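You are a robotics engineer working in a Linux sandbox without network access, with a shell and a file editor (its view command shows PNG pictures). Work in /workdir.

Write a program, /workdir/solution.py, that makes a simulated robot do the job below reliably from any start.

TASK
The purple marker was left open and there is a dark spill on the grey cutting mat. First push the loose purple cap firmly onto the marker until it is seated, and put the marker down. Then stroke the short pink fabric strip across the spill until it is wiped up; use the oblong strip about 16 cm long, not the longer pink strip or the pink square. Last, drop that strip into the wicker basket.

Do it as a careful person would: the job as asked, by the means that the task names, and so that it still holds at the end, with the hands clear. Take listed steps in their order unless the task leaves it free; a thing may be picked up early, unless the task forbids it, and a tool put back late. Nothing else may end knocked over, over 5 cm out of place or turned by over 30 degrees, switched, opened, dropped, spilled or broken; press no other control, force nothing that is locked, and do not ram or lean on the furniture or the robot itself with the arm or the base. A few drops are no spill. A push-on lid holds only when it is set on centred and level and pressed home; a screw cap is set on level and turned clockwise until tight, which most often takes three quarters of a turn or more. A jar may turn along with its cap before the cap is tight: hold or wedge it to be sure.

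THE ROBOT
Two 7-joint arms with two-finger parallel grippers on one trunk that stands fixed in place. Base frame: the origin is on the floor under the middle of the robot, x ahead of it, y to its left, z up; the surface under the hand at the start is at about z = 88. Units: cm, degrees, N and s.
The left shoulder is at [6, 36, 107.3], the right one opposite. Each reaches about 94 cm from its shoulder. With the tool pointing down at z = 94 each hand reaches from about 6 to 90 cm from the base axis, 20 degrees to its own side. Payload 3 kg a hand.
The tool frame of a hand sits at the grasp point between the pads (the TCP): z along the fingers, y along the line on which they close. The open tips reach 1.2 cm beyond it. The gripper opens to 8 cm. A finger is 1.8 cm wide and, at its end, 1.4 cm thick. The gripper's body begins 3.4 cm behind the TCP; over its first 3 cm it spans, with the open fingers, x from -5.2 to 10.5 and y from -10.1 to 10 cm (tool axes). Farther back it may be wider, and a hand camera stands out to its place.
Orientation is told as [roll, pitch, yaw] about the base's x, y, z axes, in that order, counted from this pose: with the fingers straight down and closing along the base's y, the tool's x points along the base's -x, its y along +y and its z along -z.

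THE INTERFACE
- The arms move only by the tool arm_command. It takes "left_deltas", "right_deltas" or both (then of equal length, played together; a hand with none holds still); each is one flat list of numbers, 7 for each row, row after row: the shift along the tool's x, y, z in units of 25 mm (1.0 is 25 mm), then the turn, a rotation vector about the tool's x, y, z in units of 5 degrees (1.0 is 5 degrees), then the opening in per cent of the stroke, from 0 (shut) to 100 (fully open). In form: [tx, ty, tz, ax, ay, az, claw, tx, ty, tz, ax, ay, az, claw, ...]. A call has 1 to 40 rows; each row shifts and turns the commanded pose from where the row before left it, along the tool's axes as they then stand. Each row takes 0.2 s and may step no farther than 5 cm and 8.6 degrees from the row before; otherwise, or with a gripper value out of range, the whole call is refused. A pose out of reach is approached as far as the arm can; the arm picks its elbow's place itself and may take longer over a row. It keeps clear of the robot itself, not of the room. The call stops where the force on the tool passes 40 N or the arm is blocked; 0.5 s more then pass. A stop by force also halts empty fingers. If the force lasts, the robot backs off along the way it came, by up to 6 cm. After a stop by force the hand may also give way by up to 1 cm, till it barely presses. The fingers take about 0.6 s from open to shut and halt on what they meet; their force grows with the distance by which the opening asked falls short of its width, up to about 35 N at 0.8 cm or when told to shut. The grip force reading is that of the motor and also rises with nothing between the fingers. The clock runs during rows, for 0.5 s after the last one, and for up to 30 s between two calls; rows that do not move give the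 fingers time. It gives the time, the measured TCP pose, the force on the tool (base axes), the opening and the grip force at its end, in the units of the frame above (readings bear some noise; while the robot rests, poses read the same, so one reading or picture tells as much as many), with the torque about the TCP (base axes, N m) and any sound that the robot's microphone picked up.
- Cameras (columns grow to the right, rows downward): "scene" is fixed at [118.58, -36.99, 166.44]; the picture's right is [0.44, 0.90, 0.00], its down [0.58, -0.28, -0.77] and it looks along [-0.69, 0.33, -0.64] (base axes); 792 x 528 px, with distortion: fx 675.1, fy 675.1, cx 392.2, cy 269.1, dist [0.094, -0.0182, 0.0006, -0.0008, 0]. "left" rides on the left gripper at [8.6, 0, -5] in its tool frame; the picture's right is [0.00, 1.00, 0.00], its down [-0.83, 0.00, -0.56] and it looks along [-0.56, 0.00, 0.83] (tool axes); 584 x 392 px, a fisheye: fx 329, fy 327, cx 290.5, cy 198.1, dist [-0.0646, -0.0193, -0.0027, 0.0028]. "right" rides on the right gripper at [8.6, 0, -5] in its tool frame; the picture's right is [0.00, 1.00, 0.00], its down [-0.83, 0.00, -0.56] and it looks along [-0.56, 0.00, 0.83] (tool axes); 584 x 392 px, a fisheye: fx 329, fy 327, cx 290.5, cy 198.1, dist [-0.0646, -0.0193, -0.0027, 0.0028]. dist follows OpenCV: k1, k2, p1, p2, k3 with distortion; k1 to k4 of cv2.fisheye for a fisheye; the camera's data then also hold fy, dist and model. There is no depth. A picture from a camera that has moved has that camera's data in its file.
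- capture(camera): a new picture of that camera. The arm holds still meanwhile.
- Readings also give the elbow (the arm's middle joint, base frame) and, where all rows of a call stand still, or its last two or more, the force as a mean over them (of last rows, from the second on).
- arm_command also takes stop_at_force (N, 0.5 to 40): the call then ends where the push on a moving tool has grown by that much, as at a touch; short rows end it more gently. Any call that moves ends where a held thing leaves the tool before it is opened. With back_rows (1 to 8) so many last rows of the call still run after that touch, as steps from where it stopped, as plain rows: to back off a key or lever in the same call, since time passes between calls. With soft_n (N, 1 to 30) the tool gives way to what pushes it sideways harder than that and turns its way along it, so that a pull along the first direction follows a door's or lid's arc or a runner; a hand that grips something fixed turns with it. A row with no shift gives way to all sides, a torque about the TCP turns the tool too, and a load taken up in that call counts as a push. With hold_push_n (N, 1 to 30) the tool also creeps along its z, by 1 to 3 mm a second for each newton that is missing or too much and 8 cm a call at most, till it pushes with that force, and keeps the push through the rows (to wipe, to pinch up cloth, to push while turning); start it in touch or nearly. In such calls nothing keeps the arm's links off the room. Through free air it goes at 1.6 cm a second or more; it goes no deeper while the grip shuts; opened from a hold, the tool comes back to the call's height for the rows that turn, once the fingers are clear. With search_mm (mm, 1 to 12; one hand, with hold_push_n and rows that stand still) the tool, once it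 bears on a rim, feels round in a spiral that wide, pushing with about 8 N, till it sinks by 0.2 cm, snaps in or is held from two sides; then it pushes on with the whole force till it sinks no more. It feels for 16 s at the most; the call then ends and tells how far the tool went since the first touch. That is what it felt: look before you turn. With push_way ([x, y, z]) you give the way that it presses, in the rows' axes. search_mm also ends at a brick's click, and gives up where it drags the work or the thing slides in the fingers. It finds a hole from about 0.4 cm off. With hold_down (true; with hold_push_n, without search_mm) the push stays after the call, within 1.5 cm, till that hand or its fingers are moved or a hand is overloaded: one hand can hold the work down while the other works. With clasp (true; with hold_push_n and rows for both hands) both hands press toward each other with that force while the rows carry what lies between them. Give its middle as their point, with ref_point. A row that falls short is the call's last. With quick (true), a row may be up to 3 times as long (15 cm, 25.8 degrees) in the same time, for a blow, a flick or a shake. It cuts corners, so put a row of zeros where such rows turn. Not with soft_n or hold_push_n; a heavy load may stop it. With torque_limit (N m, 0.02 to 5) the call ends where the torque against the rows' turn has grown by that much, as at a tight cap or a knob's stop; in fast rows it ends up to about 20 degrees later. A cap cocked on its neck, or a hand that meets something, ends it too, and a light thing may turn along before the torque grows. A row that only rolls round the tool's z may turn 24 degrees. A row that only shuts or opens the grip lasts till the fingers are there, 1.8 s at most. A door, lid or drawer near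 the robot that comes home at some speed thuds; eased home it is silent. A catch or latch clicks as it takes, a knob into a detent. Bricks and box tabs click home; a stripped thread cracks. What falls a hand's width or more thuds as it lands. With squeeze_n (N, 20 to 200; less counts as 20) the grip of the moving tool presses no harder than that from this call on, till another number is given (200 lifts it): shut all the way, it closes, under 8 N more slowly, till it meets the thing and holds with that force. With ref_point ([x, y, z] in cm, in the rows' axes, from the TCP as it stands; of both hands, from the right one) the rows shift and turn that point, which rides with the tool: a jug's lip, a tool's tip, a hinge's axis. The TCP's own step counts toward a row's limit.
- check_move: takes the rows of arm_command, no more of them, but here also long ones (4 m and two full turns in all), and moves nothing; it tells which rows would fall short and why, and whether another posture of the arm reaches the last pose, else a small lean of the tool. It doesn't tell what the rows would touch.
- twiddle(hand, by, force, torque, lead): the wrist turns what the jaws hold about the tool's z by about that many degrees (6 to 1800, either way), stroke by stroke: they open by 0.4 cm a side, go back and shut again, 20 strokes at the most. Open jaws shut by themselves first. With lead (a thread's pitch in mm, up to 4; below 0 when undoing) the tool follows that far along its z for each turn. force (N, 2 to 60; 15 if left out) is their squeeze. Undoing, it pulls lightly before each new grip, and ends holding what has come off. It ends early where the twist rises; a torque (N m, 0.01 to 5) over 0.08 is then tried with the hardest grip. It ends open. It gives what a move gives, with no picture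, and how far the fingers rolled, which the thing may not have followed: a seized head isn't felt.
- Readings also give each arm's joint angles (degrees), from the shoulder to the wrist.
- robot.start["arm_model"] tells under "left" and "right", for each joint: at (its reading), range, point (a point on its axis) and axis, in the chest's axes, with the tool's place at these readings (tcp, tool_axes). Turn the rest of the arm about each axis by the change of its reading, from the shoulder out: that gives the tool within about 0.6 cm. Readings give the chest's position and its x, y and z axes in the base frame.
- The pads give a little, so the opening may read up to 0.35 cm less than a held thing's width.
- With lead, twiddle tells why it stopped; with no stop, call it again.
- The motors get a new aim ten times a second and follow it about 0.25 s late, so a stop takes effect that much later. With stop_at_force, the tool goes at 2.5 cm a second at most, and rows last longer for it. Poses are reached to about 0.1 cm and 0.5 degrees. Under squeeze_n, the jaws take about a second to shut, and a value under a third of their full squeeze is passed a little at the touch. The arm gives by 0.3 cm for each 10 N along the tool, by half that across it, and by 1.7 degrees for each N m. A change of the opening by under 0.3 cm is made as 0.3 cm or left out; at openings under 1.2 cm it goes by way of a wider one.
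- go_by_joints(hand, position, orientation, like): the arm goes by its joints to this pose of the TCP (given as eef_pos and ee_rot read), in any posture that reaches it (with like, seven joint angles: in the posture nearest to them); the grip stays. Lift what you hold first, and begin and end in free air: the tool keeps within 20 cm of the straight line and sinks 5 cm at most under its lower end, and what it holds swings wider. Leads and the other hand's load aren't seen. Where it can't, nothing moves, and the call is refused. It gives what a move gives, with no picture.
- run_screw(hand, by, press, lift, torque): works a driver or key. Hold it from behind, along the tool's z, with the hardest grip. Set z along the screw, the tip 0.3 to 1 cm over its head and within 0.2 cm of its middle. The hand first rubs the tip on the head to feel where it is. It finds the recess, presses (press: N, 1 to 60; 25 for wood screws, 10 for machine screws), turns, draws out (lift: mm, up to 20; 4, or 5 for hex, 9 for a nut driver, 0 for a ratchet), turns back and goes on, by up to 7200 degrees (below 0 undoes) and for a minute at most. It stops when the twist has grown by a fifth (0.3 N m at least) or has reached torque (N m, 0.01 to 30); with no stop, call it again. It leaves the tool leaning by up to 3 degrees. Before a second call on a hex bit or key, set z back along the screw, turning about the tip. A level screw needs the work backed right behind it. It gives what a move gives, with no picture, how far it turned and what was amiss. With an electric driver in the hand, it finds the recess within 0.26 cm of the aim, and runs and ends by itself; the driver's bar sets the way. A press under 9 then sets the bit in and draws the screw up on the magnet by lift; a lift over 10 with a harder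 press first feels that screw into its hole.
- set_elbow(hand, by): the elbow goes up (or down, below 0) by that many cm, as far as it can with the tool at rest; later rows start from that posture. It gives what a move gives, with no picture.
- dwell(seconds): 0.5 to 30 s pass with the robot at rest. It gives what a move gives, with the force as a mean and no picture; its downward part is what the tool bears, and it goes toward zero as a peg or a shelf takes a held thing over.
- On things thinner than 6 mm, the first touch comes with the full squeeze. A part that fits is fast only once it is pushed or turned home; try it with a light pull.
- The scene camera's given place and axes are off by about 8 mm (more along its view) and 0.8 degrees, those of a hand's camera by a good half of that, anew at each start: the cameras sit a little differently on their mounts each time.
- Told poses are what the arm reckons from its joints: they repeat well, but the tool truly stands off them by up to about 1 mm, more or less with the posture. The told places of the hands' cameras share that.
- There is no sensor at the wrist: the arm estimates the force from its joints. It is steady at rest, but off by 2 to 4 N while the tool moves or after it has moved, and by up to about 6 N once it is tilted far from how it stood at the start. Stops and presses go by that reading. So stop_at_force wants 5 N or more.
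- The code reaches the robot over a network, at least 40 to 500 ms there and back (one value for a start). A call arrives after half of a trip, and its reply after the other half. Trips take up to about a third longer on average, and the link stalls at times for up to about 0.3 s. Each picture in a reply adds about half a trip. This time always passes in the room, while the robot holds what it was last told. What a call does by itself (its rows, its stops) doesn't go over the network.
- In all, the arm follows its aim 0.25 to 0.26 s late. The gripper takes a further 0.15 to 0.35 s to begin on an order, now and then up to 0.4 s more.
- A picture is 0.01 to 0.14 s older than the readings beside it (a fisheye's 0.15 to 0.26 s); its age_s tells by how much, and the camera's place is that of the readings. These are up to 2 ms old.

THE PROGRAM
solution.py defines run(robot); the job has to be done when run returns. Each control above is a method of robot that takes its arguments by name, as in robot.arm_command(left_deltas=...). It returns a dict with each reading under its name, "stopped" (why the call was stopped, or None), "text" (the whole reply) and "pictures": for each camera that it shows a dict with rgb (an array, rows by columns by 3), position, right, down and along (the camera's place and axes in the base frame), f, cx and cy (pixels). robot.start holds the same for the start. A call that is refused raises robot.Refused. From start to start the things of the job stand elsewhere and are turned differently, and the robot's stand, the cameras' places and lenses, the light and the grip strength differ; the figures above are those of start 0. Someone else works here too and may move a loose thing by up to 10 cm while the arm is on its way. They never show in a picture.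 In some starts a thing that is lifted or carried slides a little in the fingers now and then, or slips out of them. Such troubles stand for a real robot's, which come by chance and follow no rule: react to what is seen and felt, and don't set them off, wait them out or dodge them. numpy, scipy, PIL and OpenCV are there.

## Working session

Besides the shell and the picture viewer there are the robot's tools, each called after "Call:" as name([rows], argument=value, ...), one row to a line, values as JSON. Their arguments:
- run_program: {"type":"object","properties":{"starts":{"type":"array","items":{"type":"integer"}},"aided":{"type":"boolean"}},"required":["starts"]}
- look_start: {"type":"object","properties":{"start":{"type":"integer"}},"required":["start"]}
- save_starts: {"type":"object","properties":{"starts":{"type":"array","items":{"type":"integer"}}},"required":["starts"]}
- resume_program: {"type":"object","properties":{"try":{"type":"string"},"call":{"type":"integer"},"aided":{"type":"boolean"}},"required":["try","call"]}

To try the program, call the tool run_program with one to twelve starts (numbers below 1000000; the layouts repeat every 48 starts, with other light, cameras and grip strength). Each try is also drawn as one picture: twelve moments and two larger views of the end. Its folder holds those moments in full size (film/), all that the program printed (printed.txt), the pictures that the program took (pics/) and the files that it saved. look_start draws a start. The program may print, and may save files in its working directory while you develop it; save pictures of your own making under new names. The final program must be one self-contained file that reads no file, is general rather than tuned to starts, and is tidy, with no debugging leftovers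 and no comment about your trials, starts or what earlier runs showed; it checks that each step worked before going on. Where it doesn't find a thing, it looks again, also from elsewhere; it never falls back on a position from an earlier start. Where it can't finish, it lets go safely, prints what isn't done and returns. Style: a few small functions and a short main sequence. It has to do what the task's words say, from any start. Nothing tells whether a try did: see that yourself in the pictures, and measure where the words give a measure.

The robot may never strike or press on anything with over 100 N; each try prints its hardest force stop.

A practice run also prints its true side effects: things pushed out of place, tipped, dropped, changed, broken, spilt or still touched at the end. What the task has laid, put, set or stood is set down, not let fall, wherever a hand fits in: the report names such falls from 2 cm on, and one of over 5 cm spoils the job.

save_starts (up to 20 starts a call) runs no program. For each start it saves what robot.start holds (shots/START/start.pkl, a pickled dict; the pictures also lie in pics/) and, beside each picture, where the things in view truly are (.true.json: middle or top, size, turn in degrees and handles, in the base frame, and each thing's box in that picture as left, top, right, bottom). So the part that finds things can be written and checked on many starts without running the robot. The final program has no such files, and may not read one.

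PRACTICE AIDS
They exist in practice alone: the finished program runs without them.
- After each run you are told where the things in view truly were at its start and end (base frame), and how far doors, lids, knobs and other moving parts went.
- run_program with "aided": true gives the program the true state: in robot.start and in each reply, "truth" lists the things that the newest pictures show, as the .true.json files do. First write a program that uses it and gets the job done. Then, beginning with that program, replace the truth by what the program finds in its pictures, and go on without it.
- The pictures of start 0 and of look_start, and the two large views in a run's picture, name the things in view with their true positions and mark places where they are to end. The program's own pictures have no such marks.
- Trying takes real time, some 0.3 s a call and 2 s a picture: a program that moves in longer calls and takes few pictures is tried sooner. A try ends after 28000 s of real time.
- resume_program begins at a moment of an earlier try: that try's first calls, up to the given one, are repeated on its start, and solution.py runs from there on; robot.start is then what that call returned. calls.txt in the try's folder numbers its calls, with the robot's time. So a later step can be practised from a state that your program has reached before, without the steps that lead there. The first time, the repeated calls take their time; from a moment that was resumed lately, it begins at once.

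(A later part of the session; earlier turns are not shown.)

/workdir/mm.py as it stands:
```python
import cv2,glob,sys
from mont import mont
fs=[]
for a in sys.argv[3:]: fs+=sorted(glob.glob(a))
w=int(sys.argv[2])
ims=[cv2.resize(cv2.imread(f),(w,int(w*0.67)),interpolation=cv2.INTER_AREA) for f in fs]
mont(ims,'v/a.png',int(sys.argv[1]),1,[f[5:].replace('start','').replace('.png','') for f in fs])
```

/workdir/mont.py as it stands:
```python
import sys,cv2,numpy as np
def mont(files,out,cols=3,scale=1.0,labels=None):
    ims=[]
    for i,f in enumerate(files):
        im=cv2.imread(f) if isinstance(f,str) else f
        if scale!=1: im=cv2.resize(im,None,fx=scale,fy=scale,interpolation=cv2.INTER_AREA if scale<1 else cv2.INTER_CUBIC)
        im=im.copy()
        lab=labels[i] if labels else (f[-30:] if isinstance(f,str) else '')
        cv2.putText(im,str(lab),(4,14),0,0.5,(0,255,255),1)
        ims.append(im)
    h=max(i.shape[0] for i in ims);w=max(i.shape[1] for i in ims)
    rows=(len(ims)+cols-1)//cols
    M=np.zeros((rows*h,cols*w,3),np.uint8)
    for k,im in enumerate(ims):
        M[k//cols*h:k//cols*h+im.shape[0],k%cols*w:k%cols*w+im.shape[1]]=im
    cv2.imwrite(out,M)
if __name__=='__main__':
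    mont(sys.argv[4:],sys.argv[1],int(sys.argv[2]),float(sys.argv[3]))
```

```bash
cd /workdir && grep -v '^      #' runs/009_start13/log.txt | cut -c1-330
```

```text
      TRUE mk [40.5,5.6,88.5] y-88.0 t90 | strip [77.5,9.8,88.3] yNone tNone | bask [36.1,-19.6,93.5] y-65.0 t0
      -> camera_shift [0.73,-0.27,-0.36] 0.0s
      -> camera_shift [-0.38,-0.15,-0.1] 0.0s
      -> see_marker None 0.0s
      -> see_marker None 0.0s
      -> see_marker ([40.24,4.92,88.55] [1.0,0.04,0.0]) 0.1s
      -> see_spill ([57.53,11.8,88.3] [0.12,0.99,0.0] [4.33,4.28] 13.09) 0.1s
      -> see_strip ([77.7,9.27,88.3] [0.04,1.0,0.0] [16.34,6.63] 100.22) 0.0s
      -> see_cap ([35.72,14.76,89.8] [-0.0,-0.0,-1.0]) 0.1s
      -> see_basket None 0.3s
      -> see_basket ([37.2,-20.0,99.0] [-0.42,0.91,0.0]) 0.4s
1 t3.6 L close_marker>take_cap>approach>travel rows 8  [35.65,14.8,102.96] [0.0,0.0,0.0] F [1.4,0.6,-0.5] gap 2.94 8.0 gf 0.1 q [14,-32,21,154,13,56,25] 
2 capture left close_marker>take_cap>approach
      TRUE mk [40.5,5.6,88.5] y-88.0 t90 | strip [77.5,9.8,88.3] yNone tNone | bask [36.1,-19.6,93.5] y-65.0 t0 | cap [35.8,15.4,89.8] y-88.0 t0
      -> see_cap ([35.69,15.23,89.8] [-0.0,-0.0,-1.0]) 0.0s
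3 t4.8 L close_marker>take_cap>approach>travel rows 2  [35.77,15.23,96.55] [-0.1,0.2,0.0] F [-1.1,-0.1,0.0] gap 2.94 8.0 gf 0.0 q [14,-25,23,160,14,44,25] 
4 capture left close_marker>take_cap>approach
      TRUE mk [40.5,5.6,88.5] y-88.0 t90 | strip [77.5,9.8,88.3] yNone tNone | bask [36.1,-19.6,93.5] y-65.0 t0 | cap [35.8,15.4,89.8] y-88.0 t0
      -> see_cap ([35.67,15.38,89.8] [-0.0,-0.0,-1.0]) 0.0s
5 t6.1 L close_marker>take_cap>pick rows 2  [35.69,15.36,94.39] [0.0,-0.3,0.0] F [-1.1,-0.5,0.0] gap 2.94 8.0 gf 0.0 q [14,-22,24,161,13,39,25] 
6 t8.1 L close_marker>take_cap>pick rows 1 {'stop_at_force': 8} [35.65,15.33,90.84] [-0.1,0.2,0.0] F [-1.2,-0.1,0.4] gap 2.94 8.0 gf 0.0 q [13,-15,25,162,12,32,26] 
7 t9.3 L close_marker>take_cap>pick>grip rows 1  [35.65,15.33,90.85] [-0.1,0.2,0.0] F [-1.2,-0.1,0.4] gap 1.22 8.0 gf 38.9 q [13,-15,25,162,12,32,26] 
8 t10.2 L close_marker>take_cap>pick>rise rows 2  [35.61,15.37,96.52] [-0.1,0.2,0.0] F [0.0,0.8,-1.1] gap 1.22 8.0 gf 39.5 q [14,-25,22,160,14,44,25] 
9 t13.0 L close_marker>travel rows 11  [50.08,48.03,103.19] [0.2,-0.1,-0.2] F [-0.8,0.2,-0.1] gap 1.22 8.0 gf 38.8 q [-6,-13,-9,139,-3,54,-14] 
10 t15.2 R close_marker>take_marker>find_basket>look_down_on>travel rows 7  [37.13,-20.03,120.97] [-0.2,20.0,0.0] F [2.7,-2.2,1.7] gap 1.22 8.0 gf 0.0 q [11,-26,9,122,10,103,19] 
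11 capture right close_marker>take_marker>find_basket>look_down_on
      TRUE mk [40.5,5.6,88.5] y-88.0 t90 | strip [77.5,9.8,88.3] yNone tNone | bask [36.1,-19.6,93.5] y-65.0 t0 | cap [50.1,48.1,102.1] y-88.0 t0
      -> see_basket ([36.0,-19.6,99.0] [-0.44,0.9,0.0]) 0.3s
12 t17.9 R close_marker>take_marker>approach>travel rows 8  [40.3,4.98,103.18] [-0.1,-0.1,32.5] F [2.3,0.9,0.1] gap 1.22 4.99 gf 0.1 q [22,0,28,124,-0,55,18] 
13 capture right close_marker>take_marker>approach
      TRUE mk [40.5,5.6,88.5] y-88.0 t90 | strip [77.5,9.8,88.3] yNone tNone | bask [36.1,-19.6,93.5] y-65.0 t0 | cap [50.1,48.1,102.1] y-88.0 t0
      -> see_marker ([40.51,5.45,88.55] [1.0,0.02,0.0]) 0.0s
14 t19.1 R close_marker>take_marker>approach>travel rows 2  [40.41,5.48,96.35] [0.0,0.1,31.5] F [1.0,-1.7,-0.4] gap 1.22 4.99 gf 0.1 q [23,7,28,127,-5,46,22] 
15 capture right close_marker>take_marker>approach
      TRUE mk [40.5,5.6,88.5] y-88.0 t90 | strip [77.5,9.8,88.3] yNone tNone | bask [36.1,-19.6,93.5] y-65.0 t0 | cap [50.1,48.1,102.1] y-88.0 t0
      -> see_marker ([40.45,5.43,88.55] [1.0,0.03,0.0]) 0.0s
16 t20.2 R close_marker>take_marker>pick rows 2  [40.52,5.53,92.9] [0.0,0.1,31.6] F [1.0,-0.4,0.6] gap 1.22 4.99 gf 0.1 q [24,11,27,128,-8,42,24] 
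17 t22.2 R close_marker>take_marker>pick rows 1 {'stop_at_force': 8} [40.4,5.36,89.36] [0.0,0.0,31.6] F [2.4,0.6,0.2] gap 1.22 4.99 gf 0.1 q [25,15,25,130,-11,37,26] 
18 t23.6 R close_marker>take_marker>pick>grip rows 1  [40.42,5.35,89.38] [0.4,-0.1,31.5] F [2.2,0.5,-0.2] gap 1.22 0.0 gf 29.6 q [24,15,26,130,-10,37,26] 
!! Trying to cap the marker and put it down: the right hand lost what it held.
19 t24.4 L close_marker>travel rows 1  [50.04,47.97,102.93] [0.2,-0.1,0.3] F [-0.2,1.1,1.5] gap 1.22 0.0 gf 39.3 q [-6,-13,-9,140,-3,53,-13] 
20 t27.6 R close_marker>take_marker>find_basket>look_down_on>travel rows 12  [36.03,-19.59,121.01] [-0.2,19.7,0.3] F [1.4,-0.2,0.0] gap 1.22 0.0 gf 30.1 q [11,-27,10,123,11,103,20] 
21 capture right close_marker>take_marker>find_basket>look_down_on
      TRUE mk [37.1,11.8,88.5] y-84.0 t90 | strip [77.5,9.8,88.3] yNone tNone | bask [36.1,-19.6,93.5] y-65.0 t0 | cap [50.1,48.0,101.9] y-88.0 t0
      -> see_basket ([35.6,-19.6,99.0] [-0.45,0.89,0.0]) 0.3s
22 t30.4 R close_marker>take_marker>approach>travel rows 8  [40.5,5.55,103.03] [-0.1,0.1,31.6] F [2.9,0.6,-0.3] gap 1.22 5.06 gf 0.0 q [22,2,28,123,-1,56,19] 
23 capture right close_marker>take_marker>approach
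      TRUE mk [37.1,11.8,88.5] y-84.0 t90 | strip [77.5,9.8,88.3] yNone tNone | bask [36.1,-19.6,93.5] y-65.0 t0 | cap [50.1,48.1,101.9] y-87.0 t0
      -> see_marker ([37.09,11.67,88.55] [1.0,0.09,0.0]) 0.0s
24 t32.0 R close_marker>take_marker>approach>travel rows 4  [37.03,11.67,103.03] [0.0,0.0,5.1] F [1.6,-1.8,0.1] gap 1.22 3.04 gf 0.1 q [27,7,31,117,-4,57,55] 
25 capture right close_marker>take_marker>approach
      TRUE mk [37.1,11.8,88.5] y-84.0 t90 | strip [77.5,9.8,88.3] yNone tNone | bask [36.1,-19.6,93.5] y-65.0 t0 | cap [50.1,48.1,101.9] y-87.0 t0
      -> see_marker ([37.11,11.7,88.55] [0.99,0.1,0.0]) 0.0s
26 t33.2 R close_marker>take_marker>approach>travel rows 2  [37.14,11.67,96.49] [0.1,0.0,5.7] F [1.1,0.1,0.1] gap 1.22 3.04 gf 0.1 q [28,12,30,121,-8,48,57] 
27 capture right close_marker>take_marker>approach
      TRUE mk [37.1,11.8,88.5] y-84.0 t90 | strip [77.5,9.8,88.3] yNone tNone | bask [36.1,-19.6,93.5] y-65.0 t0 | cap [50.1,48.1,101.9] y-87.0 t0
      -> see_marker ([37.22,11.78,88.55] [0.99,0.1,0.0]) 0.0s
28 t34.4 R close_marker>take_marker>pick rows 2  [37.21,11.77,92.87] [0.1,0.0,6.3] F [2.8,0.8,-0.9] gap 1.22 3.04 gf 0.0 q [29,16,28,122,-11,44,58] 
29 t36.4 R close_marker>take_marker>pick rows 1 {'stop_at_force': 8} [37.2,11.78,89.29] [0.1,0.0,5.8] F [0.3,-0.4,0.9] gap 1.22 3.04 gf 0.0 q [30,20,27,123,-14,40,61] 
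30 t38.0 R close_marker>take_marker>pick>grip rows 1  [37.2,11.78,89.28] [0.1,0.1,5.8] F [0.4,-0.4,0.9] gap 1.22 0.93 gf 39.0 q [30,20,27,123,-14,40,61] 
31 t39.2 R close_marker>take_marker>pick>rise rows 3  [37.25,11.81,96.5] [0.1,0.1,5.8] F [1.0,1.8,-0.6] gap 1.22 0.93 gf 38.9 q [28,13,29,121,-8,48,57] 
32 t42.2 R close_marker>push_cap_on>travel rows 12  [43.99,9.92,103.01] [-0.2,-25.1,69.9] F [0.2,1.1,1.3] gap 1.22 0.93 gf 39.3 q [19,3,31,130,16,25,-34] 
33 t44.8 L close_marker>push_cap_on rows 10  [50.66,28.34,111.41] [-65.2,-0.2,-20.4] F [-0.7,0.6,-0.3] gap 1.22 0.93 gf 38.7 q [2,0,-15,122,51,101,-44] 
34 t46.4 L close_marker>push_cap_on rows 5  [48.29,21.65,107.88] [-65.1,-0.2,-20.2] F [0.0,-0.8,0.2] gap 1.22 0.93 gf 39.4 q [6,-3,-10,131,56,92,-44] 
35 capture left close_marker>push_cap_on
      TRUE mk [44.1,10.1,102.3] y-10.0 t65 | strip [77.5,9.8,88.3] yNone tNone | bask [36.1,-19.6,93.5] y-65.0 t0 | cap [48.0,20.8,107.4] y-105.0 t65
      -> see_held_cap ([-0.03,-0.0,1.07] [0.0,-0.0,1.0]) 0.0s
      -> see_held_marker ([44.01,10.01,102.4] [0.31,0.85,0.41]) 0.0s
36 t47.8 L close_marker>push_cap_on rows 3  [47.06,18.41,106.52] [-65.1,-0.1,-19.8] F [-1.1,1.6,1.2] gap 1.22 0.93 gf 39.0 q [8,-4,-8,134,58,87,-44] 
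37 t50.3 L close_marker>push_cap_on rows 10 {'stop_at_force': 5} [46.39,16.46,105.47] [-65.4,-0.4,-20.0] F [-1.7,-0.7,0.2] gap 1.22 0.93 gf 38.9 q [10,-4,-6,136,61,85,-45] stopped in row 9 (left hand): the force on the tool changed by as much as was asked; the commanded pose now lies on the row's line, as far along as th
38 t61.6 L close_marker>push_cap_on rows 3 {'hold_push_n': 20, 'search_mm': 3} [46.1,15.16,104.68] [-65.8,-0.4,-20.0] F [-1.1,1.8,1.4] gap 1.22 0.93 gf 39.3 q [10,-3,-6,137,62,83,-46] the left tool went since the first touch: [-0.27, -1.09, -0.7]; stopped in row 3 (left hand): it sank and bears again, or is held from two sides; 
39 t63.0 L close_marker>push_cap_on rows 4  [48.14,21.41,107.9] [-65.8,-0.4,-20.0] F [-0.9,-0.1,2.2] gap 1.22 0.93 gf 39.1 q [6,-3,-10,131,56,92,-44] 
40 capture left close_marker>push_cap_on
      TRUE mk [44.0,9.5,101.7] y-11.0 t64 | strip [77.5,9.8,88.3] yNone tNone | bask [36.1,-19.6,93.5] y-65.0 t0 | cap [47.9,20.6,107.4] y-105.0 t66
      -> see_held_cap ([0.09,-0.0,0.97] [-0.03,0.0,1.0]) 0.0s
      -> see_held_marker ([43.88,9.34,101.87] [0.32,0.85,0.42]) 0.0s
41 t64.4 L close_marker>push_cap_on rows 3  [47.11,17.61,106.05] [-64.6,1.0,-22.1] F [-0.8,0.7,1.5] gap 1.22 0.93 gf 38.9 q [9,-2,-7,133,57,88,-44] 
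42 t66.6 L close_marker>push_cap_on rows 10 {'stop_at_force': 5} [46.38,15.71,105.0] [-65.1,0.8,-22.2] F [-0.4,0.2,0.8] gap 1.22 0.93 gf 39.3 q [10,-2,-6,135,60,86,-44] stopped in row 8 (left hand): the force on the tool changed by as much as was asked; the commanded pose now lies on the row's line, as far along as th
43 t71.3 L close_marker>push_cap_on rows 3 {'hold_push_n': 25, 'search_mm': 3} [45.96,14.3,103.96] [-64.8,0.3,-21.6] F [-1.0,1.0,2.5] gap 1.22 0.93 gf 39.1 q [11,-2,-4,136,62,83,-45] the left tool went since the first touch: [-0.15, -0.55, -0.65]; heard: snap; stopped in row 3 (left hand): it sank and bears again, or is held fro
44 t72.5 L close_marker>push_cap_on>grip rows 1  [45.96,14.3,103.96] [-64.8,0.3,-21.6] F [-1.1,0.2,2.1] gap 3.01 0.93 gf 0.0 q [11,-2,-4,136,62,83,-45] 
45 t74.3 L close_marker>push_cap_on rows 6  [50.73,27.28,110.81] [-64.9,0.7,-21.9] F [-1.4,0.2,0.3] gap 3.01 0.93 gf 0.1 q [2,1,-13,121,51,101,-43] 
46 t76.9 L close_marker>travel rows 10  [50.13,47.94,109.05] [-0.1,-0.1,-0.5] F [-2.2,-1.5,-0.4] gap 3.01 0.93 gf 0.0 q [-7,-17,-8,134,-2,63,-14] 
47 t80.3 R close_marker>put_marker_down>set_down>travel rows 14  [38.02,9.86,92.38] [0.1,0.0,2.8] F [1.8,-0.7,-0.4] gap 3.01 0.93 gf 39.3 q [26,15,29,124,-11,42,60] 
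48 t82.1 R close_marker>put_marker_down>set_down rows 1 {'stop_at_force': 6} [38.03,9.8,89.41] [0.1,0.3,2.3] F [1.3,0.8,1.9] gap 3.01 0.93 gf 39.0 q [27,19,28,125,-13,39,62] 
49 t83.0 R close_marker>put_marker_down>set_down>grip rows 1  [38.01,9.78,89.27] [0.0,0.0,2.3] F [1.9,1.8,0.3] gap 3.01 3.01 gf 0.0 q [27,19,28,125,-14,39,62] 
50 t84.4 R close_marker>put_marker_down>set_down>rise rows 4  [38.09,9.74,98.51] [0.0,0.0,2.3] F [1.2,0.2,-2.8] gap 3.01 3.01 gf 0.0 q [25,9,31,122,-6,50,57] 
51 capture right close_marker
      TRUE mk [38.0,9.8,88.6] y-88.0 t89 | strip [77.5,9.8,88.3] yNone tNone | bask [36.1,-19.6,93.5] y-65.0 t0 | cap [43.6,10.0,88.6] y-105.0 t89
!! front [3.75961041 1.4238714 ] 7.5336960609173484
52 t88.8 R wipe_spill>park>travel rows 18  [44.94,-49.97,121.11] [0.3,-0.1,0.2] F [1.1,1.2,1.0] gap 3.01 3.01 gf 0.0 q [1,-28,-16,125,-7,82,-13] 
53 t91.8 L wipe_spill>take_strip>approach>travel rows 12  [77.85,9.43,102.82] [0.4,0.1,-1.9] F [-0.6,-0.3,-0.7] gap 4.0 3.01 gf 0.1 q [16,47,7,55,-6,79,20] 
54 capture left wipe_spill>take_strip>approach
      TRUE mk [38.0,9.8,88.6] y-88.0 t89 | strip [77.5,9.8,88.3] yNone tNone | bask [36.1,-19.6,93.5] y-65.0 t0 | cap [43.6,10.0,88.6] y-105.0 t89
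      -> see_strip ([77.6,9.45,88.3] [0.05,1.0,0.0] [16.34,6.51] 102.83) 0.0s
55 t93.0 L wipe_spill>take_strip>approach>travel rows 2  [77.6,9.4,96.5] [-0.2,-0.2,-3.0] F [-0.7,0.9,1.0] gap 4.0 3.01 gf 0.0 q [16,47,7,64,-5,69,20] 
56 capture left wipe_spill>take_strip>approach
      TRUE mk [38.0,9.8,88.6] y-88.0 t89 | strip [77.5,9.8,88.3] yNone tNone | bask [36.1,-19.6,93.5] y-65.0 t0 | cap [43.6,10.0,88.6] y-105.0 t89
      -> see_strip ([77.56,9.58,88.3] [0.04,1.0,0.0] [16.36,6.54] 103.64) 0.0s
57 t94.4 L wipe_spill>take_strip rows 3  [77.5,9.6,90.94] [-0.3,0.4,-2.4] F [-1.4,0.7,-0.8] gap 4.0 3.01 gf 0.0 q [16,50,7,66,-5,64,20] 
58 t96.6 L wipe_spill>take_strip rows 9 {'stop_at_force': 5} [77.64,9.53,89.71] [0.0,0.1,-2.4] F [-0.5,0.7,-0.9] gap 4.0 3.01 gf 0.0 q [16,51,7,66,-6,63,20] stopped in row 8 (left hand): the force on the tool changed by as much as was asked; the commanded pose now lies on the row's line, as far along as th
59 t98.4 L wipe_spill>take_strip>grip rows 6 {'hold_push_n': 5} [77.65,9.54,89.69] [-0.1,-0.1,-2.4] F [0.3,-0.4,4.0] gap 4.0 3.01 gf 0.1 q [16,51,7,67,-6,62,20] 
60 t105.0 L wipe_spill>take_strip>grip rows 6 {'hold_push_n': 5} [77.65,9.5,89.69] [0.0,-0.1,-2.5] F [-1.5,-0.5,5.5] gap 0.19 3.01 gf 8.3 q [16,51,6,67,-6,62,20] 
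61 t105.7 L wipe_spill>rise rows 1  [77.6,9.59,90.12] [-0.1,-0.1,-2.5] F [0.6,0.1,-3.0] gap 0.19 3.01 gf 8.0 q [16,50,6,67,-6,63,20] 
62 t108.7 L wipe_spill rows 11  [63.5,14.74,90.68] [0.3,0.1,0.1] F [-0.2,-0.1,0.0] gap 0.19 3.01 gf 8.5 q [14,23,7,113,-4,44,23] 
63 t110.4 L wipe_spill rows 4 {'stop_at_force': 5} [63.53,14.72,89.67] [-0.1,0.1,0.0] F [-1.9,-0.2,1.4] gap 0.19 3.01 gf 8.3 q [14,24,7,113,-4,43,23] stopped in row 4 (left hand): the force on the tool changed by as much as was asked; the commanded pose now lies on the row's line, as far along as th
64 t119.0 L wipe_spill rows 40 {'hold_push_n': 5} [53.17,13.89,89.68] [-0.1,-0.2,0.1] F [3.6,0.6,4.6] gap 0.19 3.01 gf 8.0 q [16,11,9,133,-3,35,27] 
65 t127.5 L wipe_spill rows 40 {'hold_push_n': 5} [63.02,7.38,89.69] [-0.1,0.0,0.0] F [-5.5,-0.1,4.4] gap 0.19 3.01 gf 8.1 q [19,28,8,107,-5,45,30] 
66 t131.3 L wipe_spill rows 16 {'hold_push_n': 5} [62.98,8.89,89.68] [-0.1,0.0,0.0] F [-4.3,-0.6,4.7] gap 0.19 3.01 gf 8.4 q [18,27,8,109,-5,45,29] 
67 t132.5 L wipe_spill rows 3  [66.08,11.8,90.04] [-0.1,0.0,0.1] F [-1.3,-1.0,-0.8] gap 0.19 3.01 gf 8.3 q [16,29,7,105,-4,47,25] 
68 t133.7 L wipe_spill>grip rows 1  [66.1,11.84,90.07] [0.2,-0.1,0.1] F [-0.9,-0.5,-0.9] gap 4.0 3.01 gf 0.1 q [16,29,7,105,-5,47,25] 
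69 t134.9 L wipe_spill>rise rows 3  [66.08,11.85,98.45] [0.2,0.0,0.1] F [0.1,-0.9,-0.5] gap 4.0 3.01 gf 0.0 q [15,22,7,102,-4,56,24] 
70 t136.1 L wipe_spill>travel rows 3  [57.53,11.75,98.47] [0.2,-0.2,0.1] F [-1.6,0.1,-0.9] gap 4.0 3.01 gf 0.1 q [16,9,9,120,-2,50,27] 
71 capture left wipe_spill
      TRUE mk [38.0,9.8,88.6] y-88.0 t89 | strip [64.8,11.4,88.7] yNone tNone | bask [36.1,-19.6,93.5] y-65.0 t0 | cap [43.6,10.0,88.6] y-105.0 t89
      -> see_remains None 0.0s
72 t137.3 L wipe_spill>travel rows 2  [54.53,6.82,98.62] [-0.2,-0.2,0.1] F [0.6,0.9,-0.5] gap 4.0 3.01 gf 0.1 q [20,9,11,121,-2,50,33] 
73 capture left wipe_spill
      TRUE mk [38.0,9.8,88.6] y-88.0 t89 | strip [64.8,11.4,88.7] yNone tNone | bask [36.1,-19.6,93.5] y-65.0 t0 | cap [43.6,10.0,88.6] y-105.0 t89
      -> see_remains None 0.0s
74 t141.7 L drop_strip>park>travel rows 14  [45.33,50.0,121.0] [0.0,0.2,-0.1] F [-1.2,-1.1,-0.6] gap 4.0 3.01 gf 0.0 q [0,-27,-16,124,-7,82,-13] 
75 t145.7 R drop_strip>take_strip>approach>travel rows 17  [66.06,11.83,103.0] [-0.1,0.0,-2.2] F [1.5,-0.6,-1.0] gap 4.0 4.03 gf 0.0 q [32,48,12,53,-9,80,44] 
76 capture right drop_strip>take_strip>approach
      TRUE mk [38.0,9.8,88.6] y-88.0 t89 | strip [64.8,11.4,88.7] yNone tNone | bask [36.1,-19.6,93.5] y-65.0 t0 | cap [43.6,10.0,88.6] y-105.0 t89
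      -> see_used_strip ([63.97,11.59,88.3] [0.48,0.88,0.0] [10.42,9.51] 58.05) 0.0s
77 t147.2 R drop_strip>take_strip>approach>travel rows 4  [63.97,11.58,96.51] [-0.1,0.1,-29.1] F [2.4,0.4,1.2] gap 4.0 4.03 gf 0.0 q [34,44,8,70,-6,67,71] 
78 capture right drop_strip>take_strip>approach
      TRUE mk [38.0,9.8,88.6] y-88.0 t89 | strip [64.8,11.4,88.7] yNone tNone | bask [36.1,-19.6,93.5] y-65.0 t0 | cap [43.6,10.0,88.6] y-105.0 t89
      -> see_used_strip ([64.23,11.04,88.3] [0.64,0.77,0.0] [9.97,9.87] 59.13) 0.0s
79 t148.7 R drop_strip>take_strip rows 3  [64.28,11.06,91.03] [0.1,-0.2,-39.6] F [1.8,-0.9,1.8] gap 4.0 4.03 gf 0.0 q [35,46,6,73,-5,61,81] 
80 t150.9 R drop_strip>take_strip rows 9 {'stop_at_force': 5} [64.26,11.05,89.74] [0.1,-0.2,-39.5] F [1.4,-2.0,1.7] gap 4.0 4.03 gf 0.1 q [35,47,6,73,-5,60,81] stopped in row 8 (right hand): the force on the tool changed by as much as was asked; the commanded pose now lies on the row's line, as far along as t
81 t152.7 R drop_strip>take_strip>grip rows 6 {'hold_push_n': 5} [64.26,11.06,89.71] [0.3,0.0,-39.6] F [1.6,-3.4,5.3] gap 4.0 4.0 gf 0.0 q [35,47,6,74,-5,59,81] 
82 t154.9 R drop_strip>take_strip>grip rows 6 {'hold_push_n': 5} [64.27,11.1,89.71] [0.1,0.4,-39.5] F [0.1,-0.1,4.0] gap 4.0 0.19 gf 39.6 q [35,47,6,73,-4,60,80] 
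83 t157.3 R drop_strip>rise rows 9  [64.08,11.08,113.71] [-0.1,0.4,-39.6] F [0.1,0.2,-0.3] gap 4.0 0.19 gf 39.1 q [36,45,6,41,-4,94,80] 
84 t160.4 R drop_strip>find_basket>look_down_on>travel rows 11  [35.51,-19.56,120.84] [-0.3,19.8,-0.1] F [2.4,-0.7,-0.1] gap 4.0 0.19 gf 39.2 q [23,-28,1,124,8,102,24] 
85 capture right drop_strip>find_basket>look_down_on
      TRUE mk [38.0,9.8,88.6] y-88.0 t89 | strip [34.9,-19.5,117.9] yNone tNone | bask [36.1,-19.6,93.5] y-65.0 t0 | cap [43.6,10.0,88.6] y-105.0 t89
      -> see_basket ([36.0,-19.6,99.0] [-0.45,0.89,0.0]) 0.3s
86 t163.1 R drop_strip rows 8  [36.05,-19.5,100.08] [0.1,-0.1,-0.1] F [1.3,-0.1,-1.2] gap 4.0 0.19 gf 38.9 q [22,-32,7,161,5,51,25] 
87 t164.5 R drop_strip>grip rows 1  [36.05,-19.5,100.08] [0.1,0.0,-0.2] F [1.4,-0.1,-1.5] gap 4.0 5.98 gf 0.0 q [22,-32,7,161,5,51,25] 
88 t166.1 R drop_strip>rise rows 5  [35.98,-19.55,113.98] [0.1,-0.1,-0.2] F [1.4,1.2,-0.4] gap 4.0 5.98 gf 0.0 q [23,-40,5,145,3,75,26] 
89 t167.2 R drop_strip>look_down_on>travel rows 3  [35.99,-19.65,121.04] [0.4,19.8,0.3] F [1.0,-1.3,0.0] gap 4.0 5.98 gf 0.0 q [23,-27,0,123,8,102,23] 
90 capture right drop_strip>look_down_on
      TRUE mk [38.0,9.8,88.6] y-88.0 t89 | strip [36.8,-20.2,89.3] yNone tNone | bask [36.1,-19.6,93.5] y-65.0 t0 | cap [43.6,10.0,88.6] y-105.0 t89
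!! Done.
```

View /workdir/runs/009_start13/film.png

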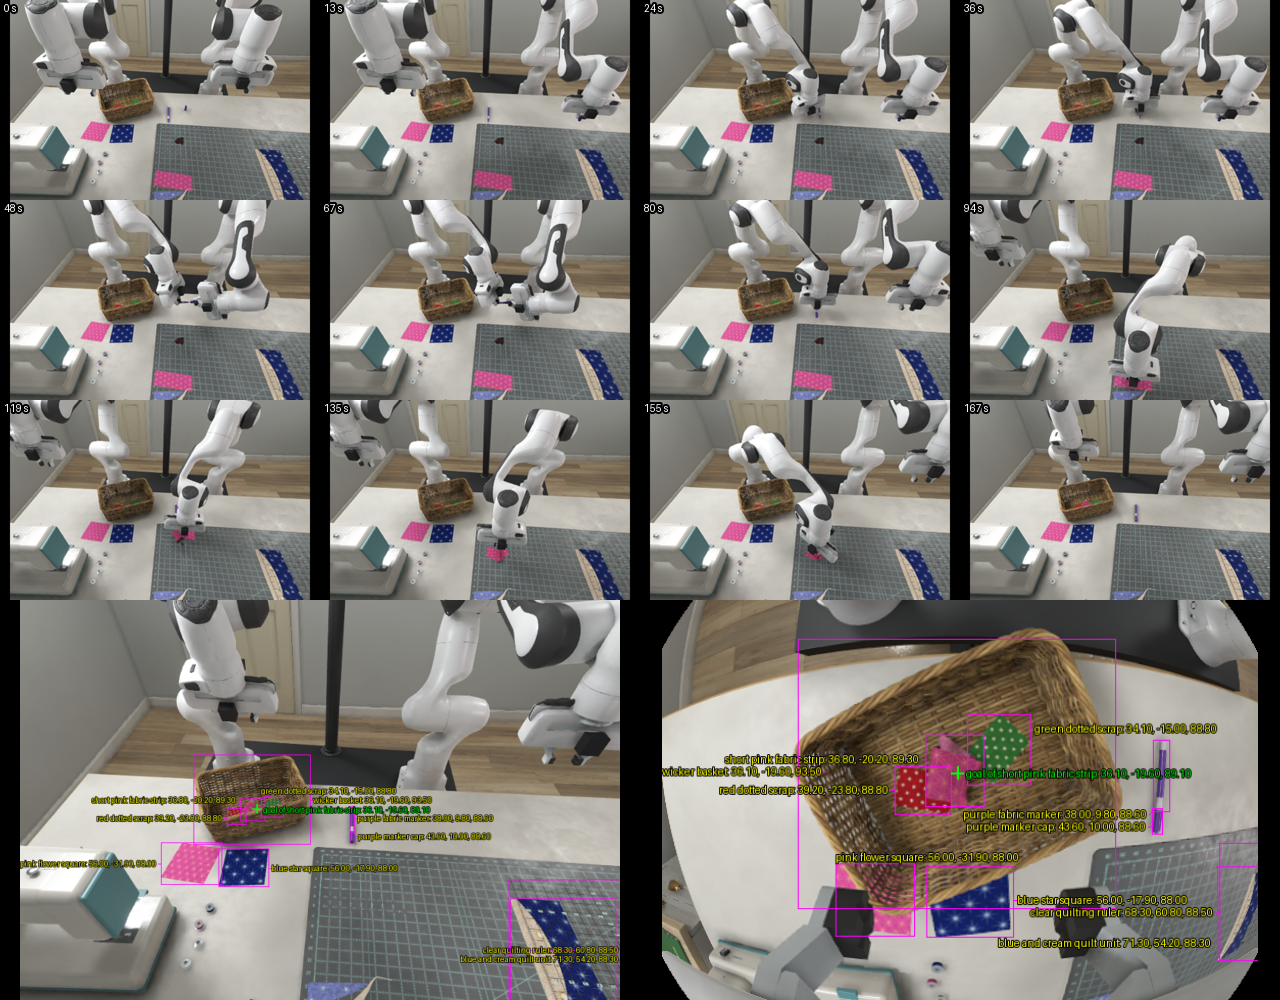

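```bash
cd /workdir && grep -A1 -E '^(3[4-9]|4[0-5]) t' runs/009_start13/log.txt | grep '#'; echo; grep -v '^      #' runs/009_start0/log.txt | awk '/^2[0-6] /,/^27 /' | cut -c1-330;  grep -v '^      #' runs/009_start0/log.txt | sed -n '/^49 /,/^77 /p' | cut -c1-330; ls runs/009_start13/film; python3 mm.py 3 584 'runs/009_start13/pics/01[135]*.png' 'runs/009_start13/pics/021*.png' 'runs/009_start13/pics/0[34]*.png' 'runs/009_start13/pics/07*.png' 'runs/009_start13/pics/08*.png'
```

```text
      # [48.29, 21.65, 107.88] [-65.1, -0.2, -20.2] [43.99, 9.96, 103.01] [-0.2, -25.1, 69.9]
      # [47.06, 18.41, 106.52] [-65.1, -0.1, -19.8] [44.0, 9.95, 103.0] [-0.1, -25.1, 69.9]
      # [46.39, 16.46, 105.47] [-65.4, -0.4, -20.0] [43.95, 9.82, 102.89] [0.0, -25.0, 69.7]
      # [46.1, 15.16, 104.68] [-65.8, -0.4, -20.0] [43.86, 9.3, 102.47] [0.4, -24.4, 69.3]
      # [48.14, 21.41, 107.9] [-65.8, -0.4, -20.0] [43.87, 9.31, 102.48] [0.3, -24.4, 69.3]
      # [47.11, 17.61, 106.05] [-64.6, 1.0, -22.1] [43.86, 9.32, 102.5] [0.3, -24.4, 69.3]
      # [46.38, 15.71, 105.0] [-65.1, 0.8, -22.2] [43.87, 9.2, 102.41] [0.3, -24.4, 69.3]
      # [45.96, 14.3, 103.96] [-64.8, 0.3, -21.6] [43.72, 8.58, 101.81] [0.7, -23.7, 68.9]
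      # [45.96, 14.3, 103.96] [-64.8, 0.3, -21.6] [43.73, 8.58, 101.82] [0.7, -23.6, 68.9]
      # [50.73, 27.28, 110.81] [-64.9, 0.7, -21.9] [43.73, 8.58, 101.83] [0.7, -23.6, 69.0]

20 t35.3 R close_marker>push_cap_on>travel rows 12  [43.93,9.97,102.95] [-0.2,-24.9,69.8] F [-1.1,0.0,-0.8] gap 1.2 0.94 gf 34.9 q [21,3,29,130,16,25,-33] 
21 t38.2 L close_marker>push_cap_on rows 10  [50.73,28.39,111.33] [-65.0,-0.4,-20.0] F [1.4,1.8,1.9] gap 1.2 0.94 gf 35.1 q [2,0,-15,122,51,101,-44] 
22 t40.2 L close_marker>push_cap_on rows 5  [48.17,21.67,107.82] [-65.2,-0.1,-20.2] F [1.1,2.5,2.4] gap 1.2 0.94 gf 34.9 q [6,-3,-10,131,56,92,-44] 
23 capture left close_marker>push_cap_on
      TRUE mk [44.0,10.1,102.2] y-10.0 t65 | strip [81.8,19.8,88.3] yNone tNone | bask [51.4,-35.5,93.5] y93.0 t0 | cap [47.9,20.7,107.3] y-104.0 t65
      -> see_held_cap ([0.08,0.0,1.14] [-0.01,0.0,1.0]) 0.0s
      -> see_held_marker ([43.92,9.96,102.2] [0.31,0.85,0.42]) 0.0s
24 t42.6 L close_marker>push_cap_on rows 3  [47.13,18.52,106.37] [-65.2,0.2,-21.2] F [1.0,2.3,2.3] gap 1.2 0.94 gf 35.3 q [8,-3,-8,133,58,88,-44] 
25 t45.2 L close_marker>push_cap_on rows 10 {'stop_at_force': 5} [46.44,16.55,105.38] [-65.2,0.2,-21.2] F [2.5,1.8,0.9] gap 1.2 0.94 gf 35.3 q [10,-3,-7,135,60,86,-45] stopped in row 8 (left hand): the force on the tool changed by as much as was asked; the commanded pose now lies on the row's line, as far along as th
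26 t49.2 L close_marker>push_cap_on rows 3 {'hold_push_n': 20, 'search_mm': 3} [45.98,15.25,104.43] [-65.2,-0.1,-20.7] F [1.2,2.0,2.4] gap 1.2 0.94 gf 35.1 q [11,-3,-6,137,61,83,-46] the left tool went since the first touch: [-0.45, -1.15, -0.84]; heard: snap; stopped in row 3 (left hand): it sank and bears again, or is held fro
27 t50.8 L close_marker>push_cap_on>grip rows 1  [45.98,15.27,104.45] [-65.2,-0.2,-20.7] F [0.6,1.3,2.5] gap 3.0 0.94 gf 0.0 q [11,-3,-6,137,61,83,-46] 
49 t120.4 L wipe_spill rows 16 {'hold_push_n': 5} [67.46,19.19,89.63] [0.1,0.3,0.1] F [-3.6,0.4,4.7] gap 0.2 3.03 gf 5.0 q [12,28,4,107,-3,46,17] 
50 t123.0 L wipe_spill rows 8  [70.61,9.22,90.09] [0.0,-0.2,0.1] F [0.0,1.8,1.2] gap 0.2 3.03 gf 5.3 q [18,37,5,90,-4,52,25] 
51 t124.6 L wipe_spill>grip rows 1  [70.61,9.17,90.14] [0.0,-0.2,0.1] F [-0.2,1.6,2.1] gap 4.0 3.03 gf 0.0 q [18,37,5,90,-4,52,25] 
52 t126.2 L wipe_spill>rise rows 3  [70.56,9.19,98.46] [0.0,-0.2,0.1] F [-0.9,0.5,-0.1] gap 4.0 3.03 gf 0.1 q [18,31,5,88,-3,61,24] 
53 t128.1 L wipe_spill>travel rows 4  [62.08,22.15,98.57] [-0.1,-0.1,0.0] F [1.2,-1.1,-0.1] gap 4.0 3.03 gf 0.0 q [11,10,3,118,-1,51,14] 
54 capture left wipe_spill
      TRUE mk [43.0,15.3,88.6] y-88.0 t89 | strip [70.2,8.8,88.6] yNone tNone | bask [51.4,-35.5,93.5] y93.0 t0 | cap [48.6,15.4,88.6] y-101.0 t89
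      -> see_remains None 0.0s
55 t130.2 L wipe_spill>travel rows 2  [59.05,17.24,98.48] [0.2,-0.1,0.1] F [-0.2,1.3,1.4] gap 4.0 3.03 gf 0.0 q [14,8,6,122,-1,50,20] 
56 capture left wipe_spill
      TRUE mk [43.0,15.3,88.6] y-88.0 t89 | strip [70.2,8.8,88.6] yNone tNone | bask [51.4,-35.5,93.5] y93.0 t0 | cap [48.6,15.4,88.6] y-101.0 t89
      -> see_remains None 0.0s
57 t135.2 L drop_strip>park>travel rows 12  [45.35,49.99,121.04] [0.2,0.3,-0.1] F [-0.3,1.4,0.4] gap 4.0 3.03 gf 0.1 q [-2,-26,-14,124,-7,82,-14] 
58 t139.7 R drop_strip>take_strip>approach>travel rows 17  [70.58,9.26,103.08] [0.2,-4.5,-2.0] F [-1.3,0.1,1.2] gap 4.0 4.03 gf 0.0 q [32,50,7,49,-8,77,40] 
59 capture right drop_strip>take_strip>approach
      TRUE mk [43.0,15.3,88.6] y-88.0 t89 | strip [70.2,8.8,88.6] yNone tNone | bask [51.4,-35.5,93.5] y93.0 t0 | cap [48.6,15.4,88.6] y-101.0 t89
      -> see_used_strip ([70.73,9.69,88.3] [-0.11,0.99,0.0] [11.58,6.67] 60.32) 0.0s
60 t142.5 R drop_strip>take_strip>approach>travel rows 2  [70.84,9.55,96.47] [0.0,-5.7,6.7] F [-0.6,0.5,-0.3] gap 4.0 4.03 gf 0.0 q [31,51,8,58,-10,66,33] 
61 capture right drop_strip>take_strip>approach
      TRUE mk [43.0,15.3,88.6] y-88.0 t89 | strip [70.2,8.8,88.6] yNone tNone | bask [51.4,-35.5,93.5] y93.0 t0 | cap [48.6,15.4,88.6] y-101.0 t89
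      -> see_used_strip ([70.85,9.63,88.3] [-0.16,0.99,0.0] [11.89,6.84] 61.18) 0.0s
62 t144.8 R drop_strip>take_strip rows 3  [70.82,9.65,91.08] [-0.1,-5.6,8.8] F [-0.9,1.1,-0.1] gap 4.0 4.03 gf 0.1 q [31,54,8,61,-10,61,31] 
63 t147.4 R drop_strip>take_strip rows 9 {'stop_at_force': 5} [70.85,9.63,89.71] [0.0,-5.6,9.3] F [-0.3,0.4,1.6] gap 4.0 4.02 gf 0.0 q [31,55,8,61,-10,60,31] stopped in row 7 (right hand): the force on the tool changed by as much as was asked; the commanded pose now lies on the row's line, as far along as t
64 t149.5 R drop_strip>take_strip>grip rows 6 {'hold_push_n': 5} [70.87,9.65,89.69] [0.1,-5.6,9.3] F [-1.7,-0.7,4.6] gap 4.0 4.0 gf 0.2 q [31,55,8,61,-10,60,30] 
65 t153.5 R drop_strip>take_strip>grip rows 6 {'hold_push_n': 5} [70.89,9.73,89.72] [0.0,-6.0,9.2] F [-1.6,2.0,5.0] gap 4.0 0.21 gf 34.8 q [31,55,8,61,-10,59,31] 
66 t156.1 R drop_strip>rise rows 9  [70.79,9.63,109.18] [-0.2,-6.0,9.2] F [-0.1,-0.5,-0.9] gap 4.0 0.21 gf 35.1 q [34,59,7,25,-9,91,28] right hand out of reach, approached as far as the arm can: row 8 (row 8: the arm is stretched; short by 1.8 cm and 0.0 degrees)
!! Trying to drop the strip into the basket: the right hand did not get where it should.
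67 t158.0 L drop_strip>park>travel rows 1  [44.86,50.07,121.01] [0.0,-0.2,-0.2] F [0.2,0.9,1.5] gap 4.0 0.21 gf 0.1 q [-2,-28,-14,125,-7,82,-14] 
68 t159.5 R drop_strip>take_strip>approach>travel rows 2  [70.77,9.69,103.03] [0.1,-5.4,9.1] F [0.3,0.4,0.5] gap 4.0 4.0 gf 0.0 q [34,50,3,50,-5,76,28] 
69 capture right drop_strip>take_strip>approach
      TRUE mk [43.0,15.3,88.6] y-88.0 t89 | strip [73.6,8.9,88.7] yNone tNone | bask [51.4,-35.5,93.5] y93.0 t0 | cap [48.6,15.4,88.6] y-101.0 t89
      -> see_used_strip ([73.85,9.68,88.3] [-0.94,0.34,0.0] [8.31,6.31] 42.48) 0.0s
70 t163.0 R drop_strip>take_strip>approach>travel rows 9  [73.9,9.71,96.53] [-0.2,-12.2,70.3] F [-0.1,0.1,-0.4] gap 4.0 4.0 gf 0.1 q [24,56,16,53,-6,63,-36] 
71 capture right drop_strip>take_strip>approach
      TRUE mk [43.0,15.3,88.6] y-88.0 t89 | strip [73.6,8.9,88.7] yNone tNone | bask [51.4,-35.5,93.5] y93.0 t0 | cap [48.6,15.4,88.6] y-101.0 t89
      -> see_used_strip ([73.8,9.59,88.3] [-0.95,0.32,0.0] [8.39,6.2] 39.74) 0.0s
72 t165.6 R drop_strip>take_strip rows 3  [73.86,9.53,91.02] [-0.1,-11.8,70.9] F [0.1,-1.0,0.7] gap 4.0 4.0 gf 0.1 q [24,58,16,55,-7,58,-36] 
73 t168.1 R drop_strip>take_strip rows 9 {'stop_at_force': 5} [73.78,9.57,89.76] [0.0,-11.8,71.4] F [-0.4,-0.6,2.1] gap 4.0 4.0 gf 0.1 q [24,60,16,56,-7,57,-37] stopped in row 7 (right hand): the force on the tool changed by as much as was asked; the commanded pose now lies on the row's line, as far along as t
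74 t170.2 R drop_strip>take_strip>grip rows 6 {'hold_push_n': 5} [73.8,9.58,89.73] [0.2,-11.8,71.4] F [-0.6,-0.9,4.6] gap 4.0 4.0 gf 0.5 q [24,60,16,55,-7,57,-37] 
75 t175.2 R drop_strip>take_strip>grip rows 6 {'hold_push_n': 5} [73.82,9.67,89.59] [0.2,-11.6,71.5] F [-1.7,-1.1,4.9] gap 4.0 0.2 gf 35.0 q [24,60,16,54,-7,58,-37] 
76 t177.6 R drop_strip>rise rows 9  [73.68,9.6,106.49] [0.0,-11.7,71.5] F [-0.3,-0.8,0.5] gap 4.0 0.2 gf 34.9 q [28,61,15,27,-6,83,-37] right hand out of reach, approached as far as the arm can: row 7 (row 7: the arm is stretched; short by 1.8 cm and 0.0 degrees)
!! Trying to drop the strip into the basket: the right hand did not get where it should.
77 t178.7 L drop_strip>park>travel rows 1  [45.0,49.99,121.0] [0.0,-0.2,-0.1] F [0.4,0.8,2.2] gap 4.0 0.2 gf 0.2 q [-2,-27,-14,125,-6,82,-14] 
00_0s.png
01_13s.png
02_24s.png
03_36s.png
04_48s.png
05_67s.png
06_80s.png
07_94s.png
08_119s.png
09_135s.png
10_155s.png
11_167s.png
```

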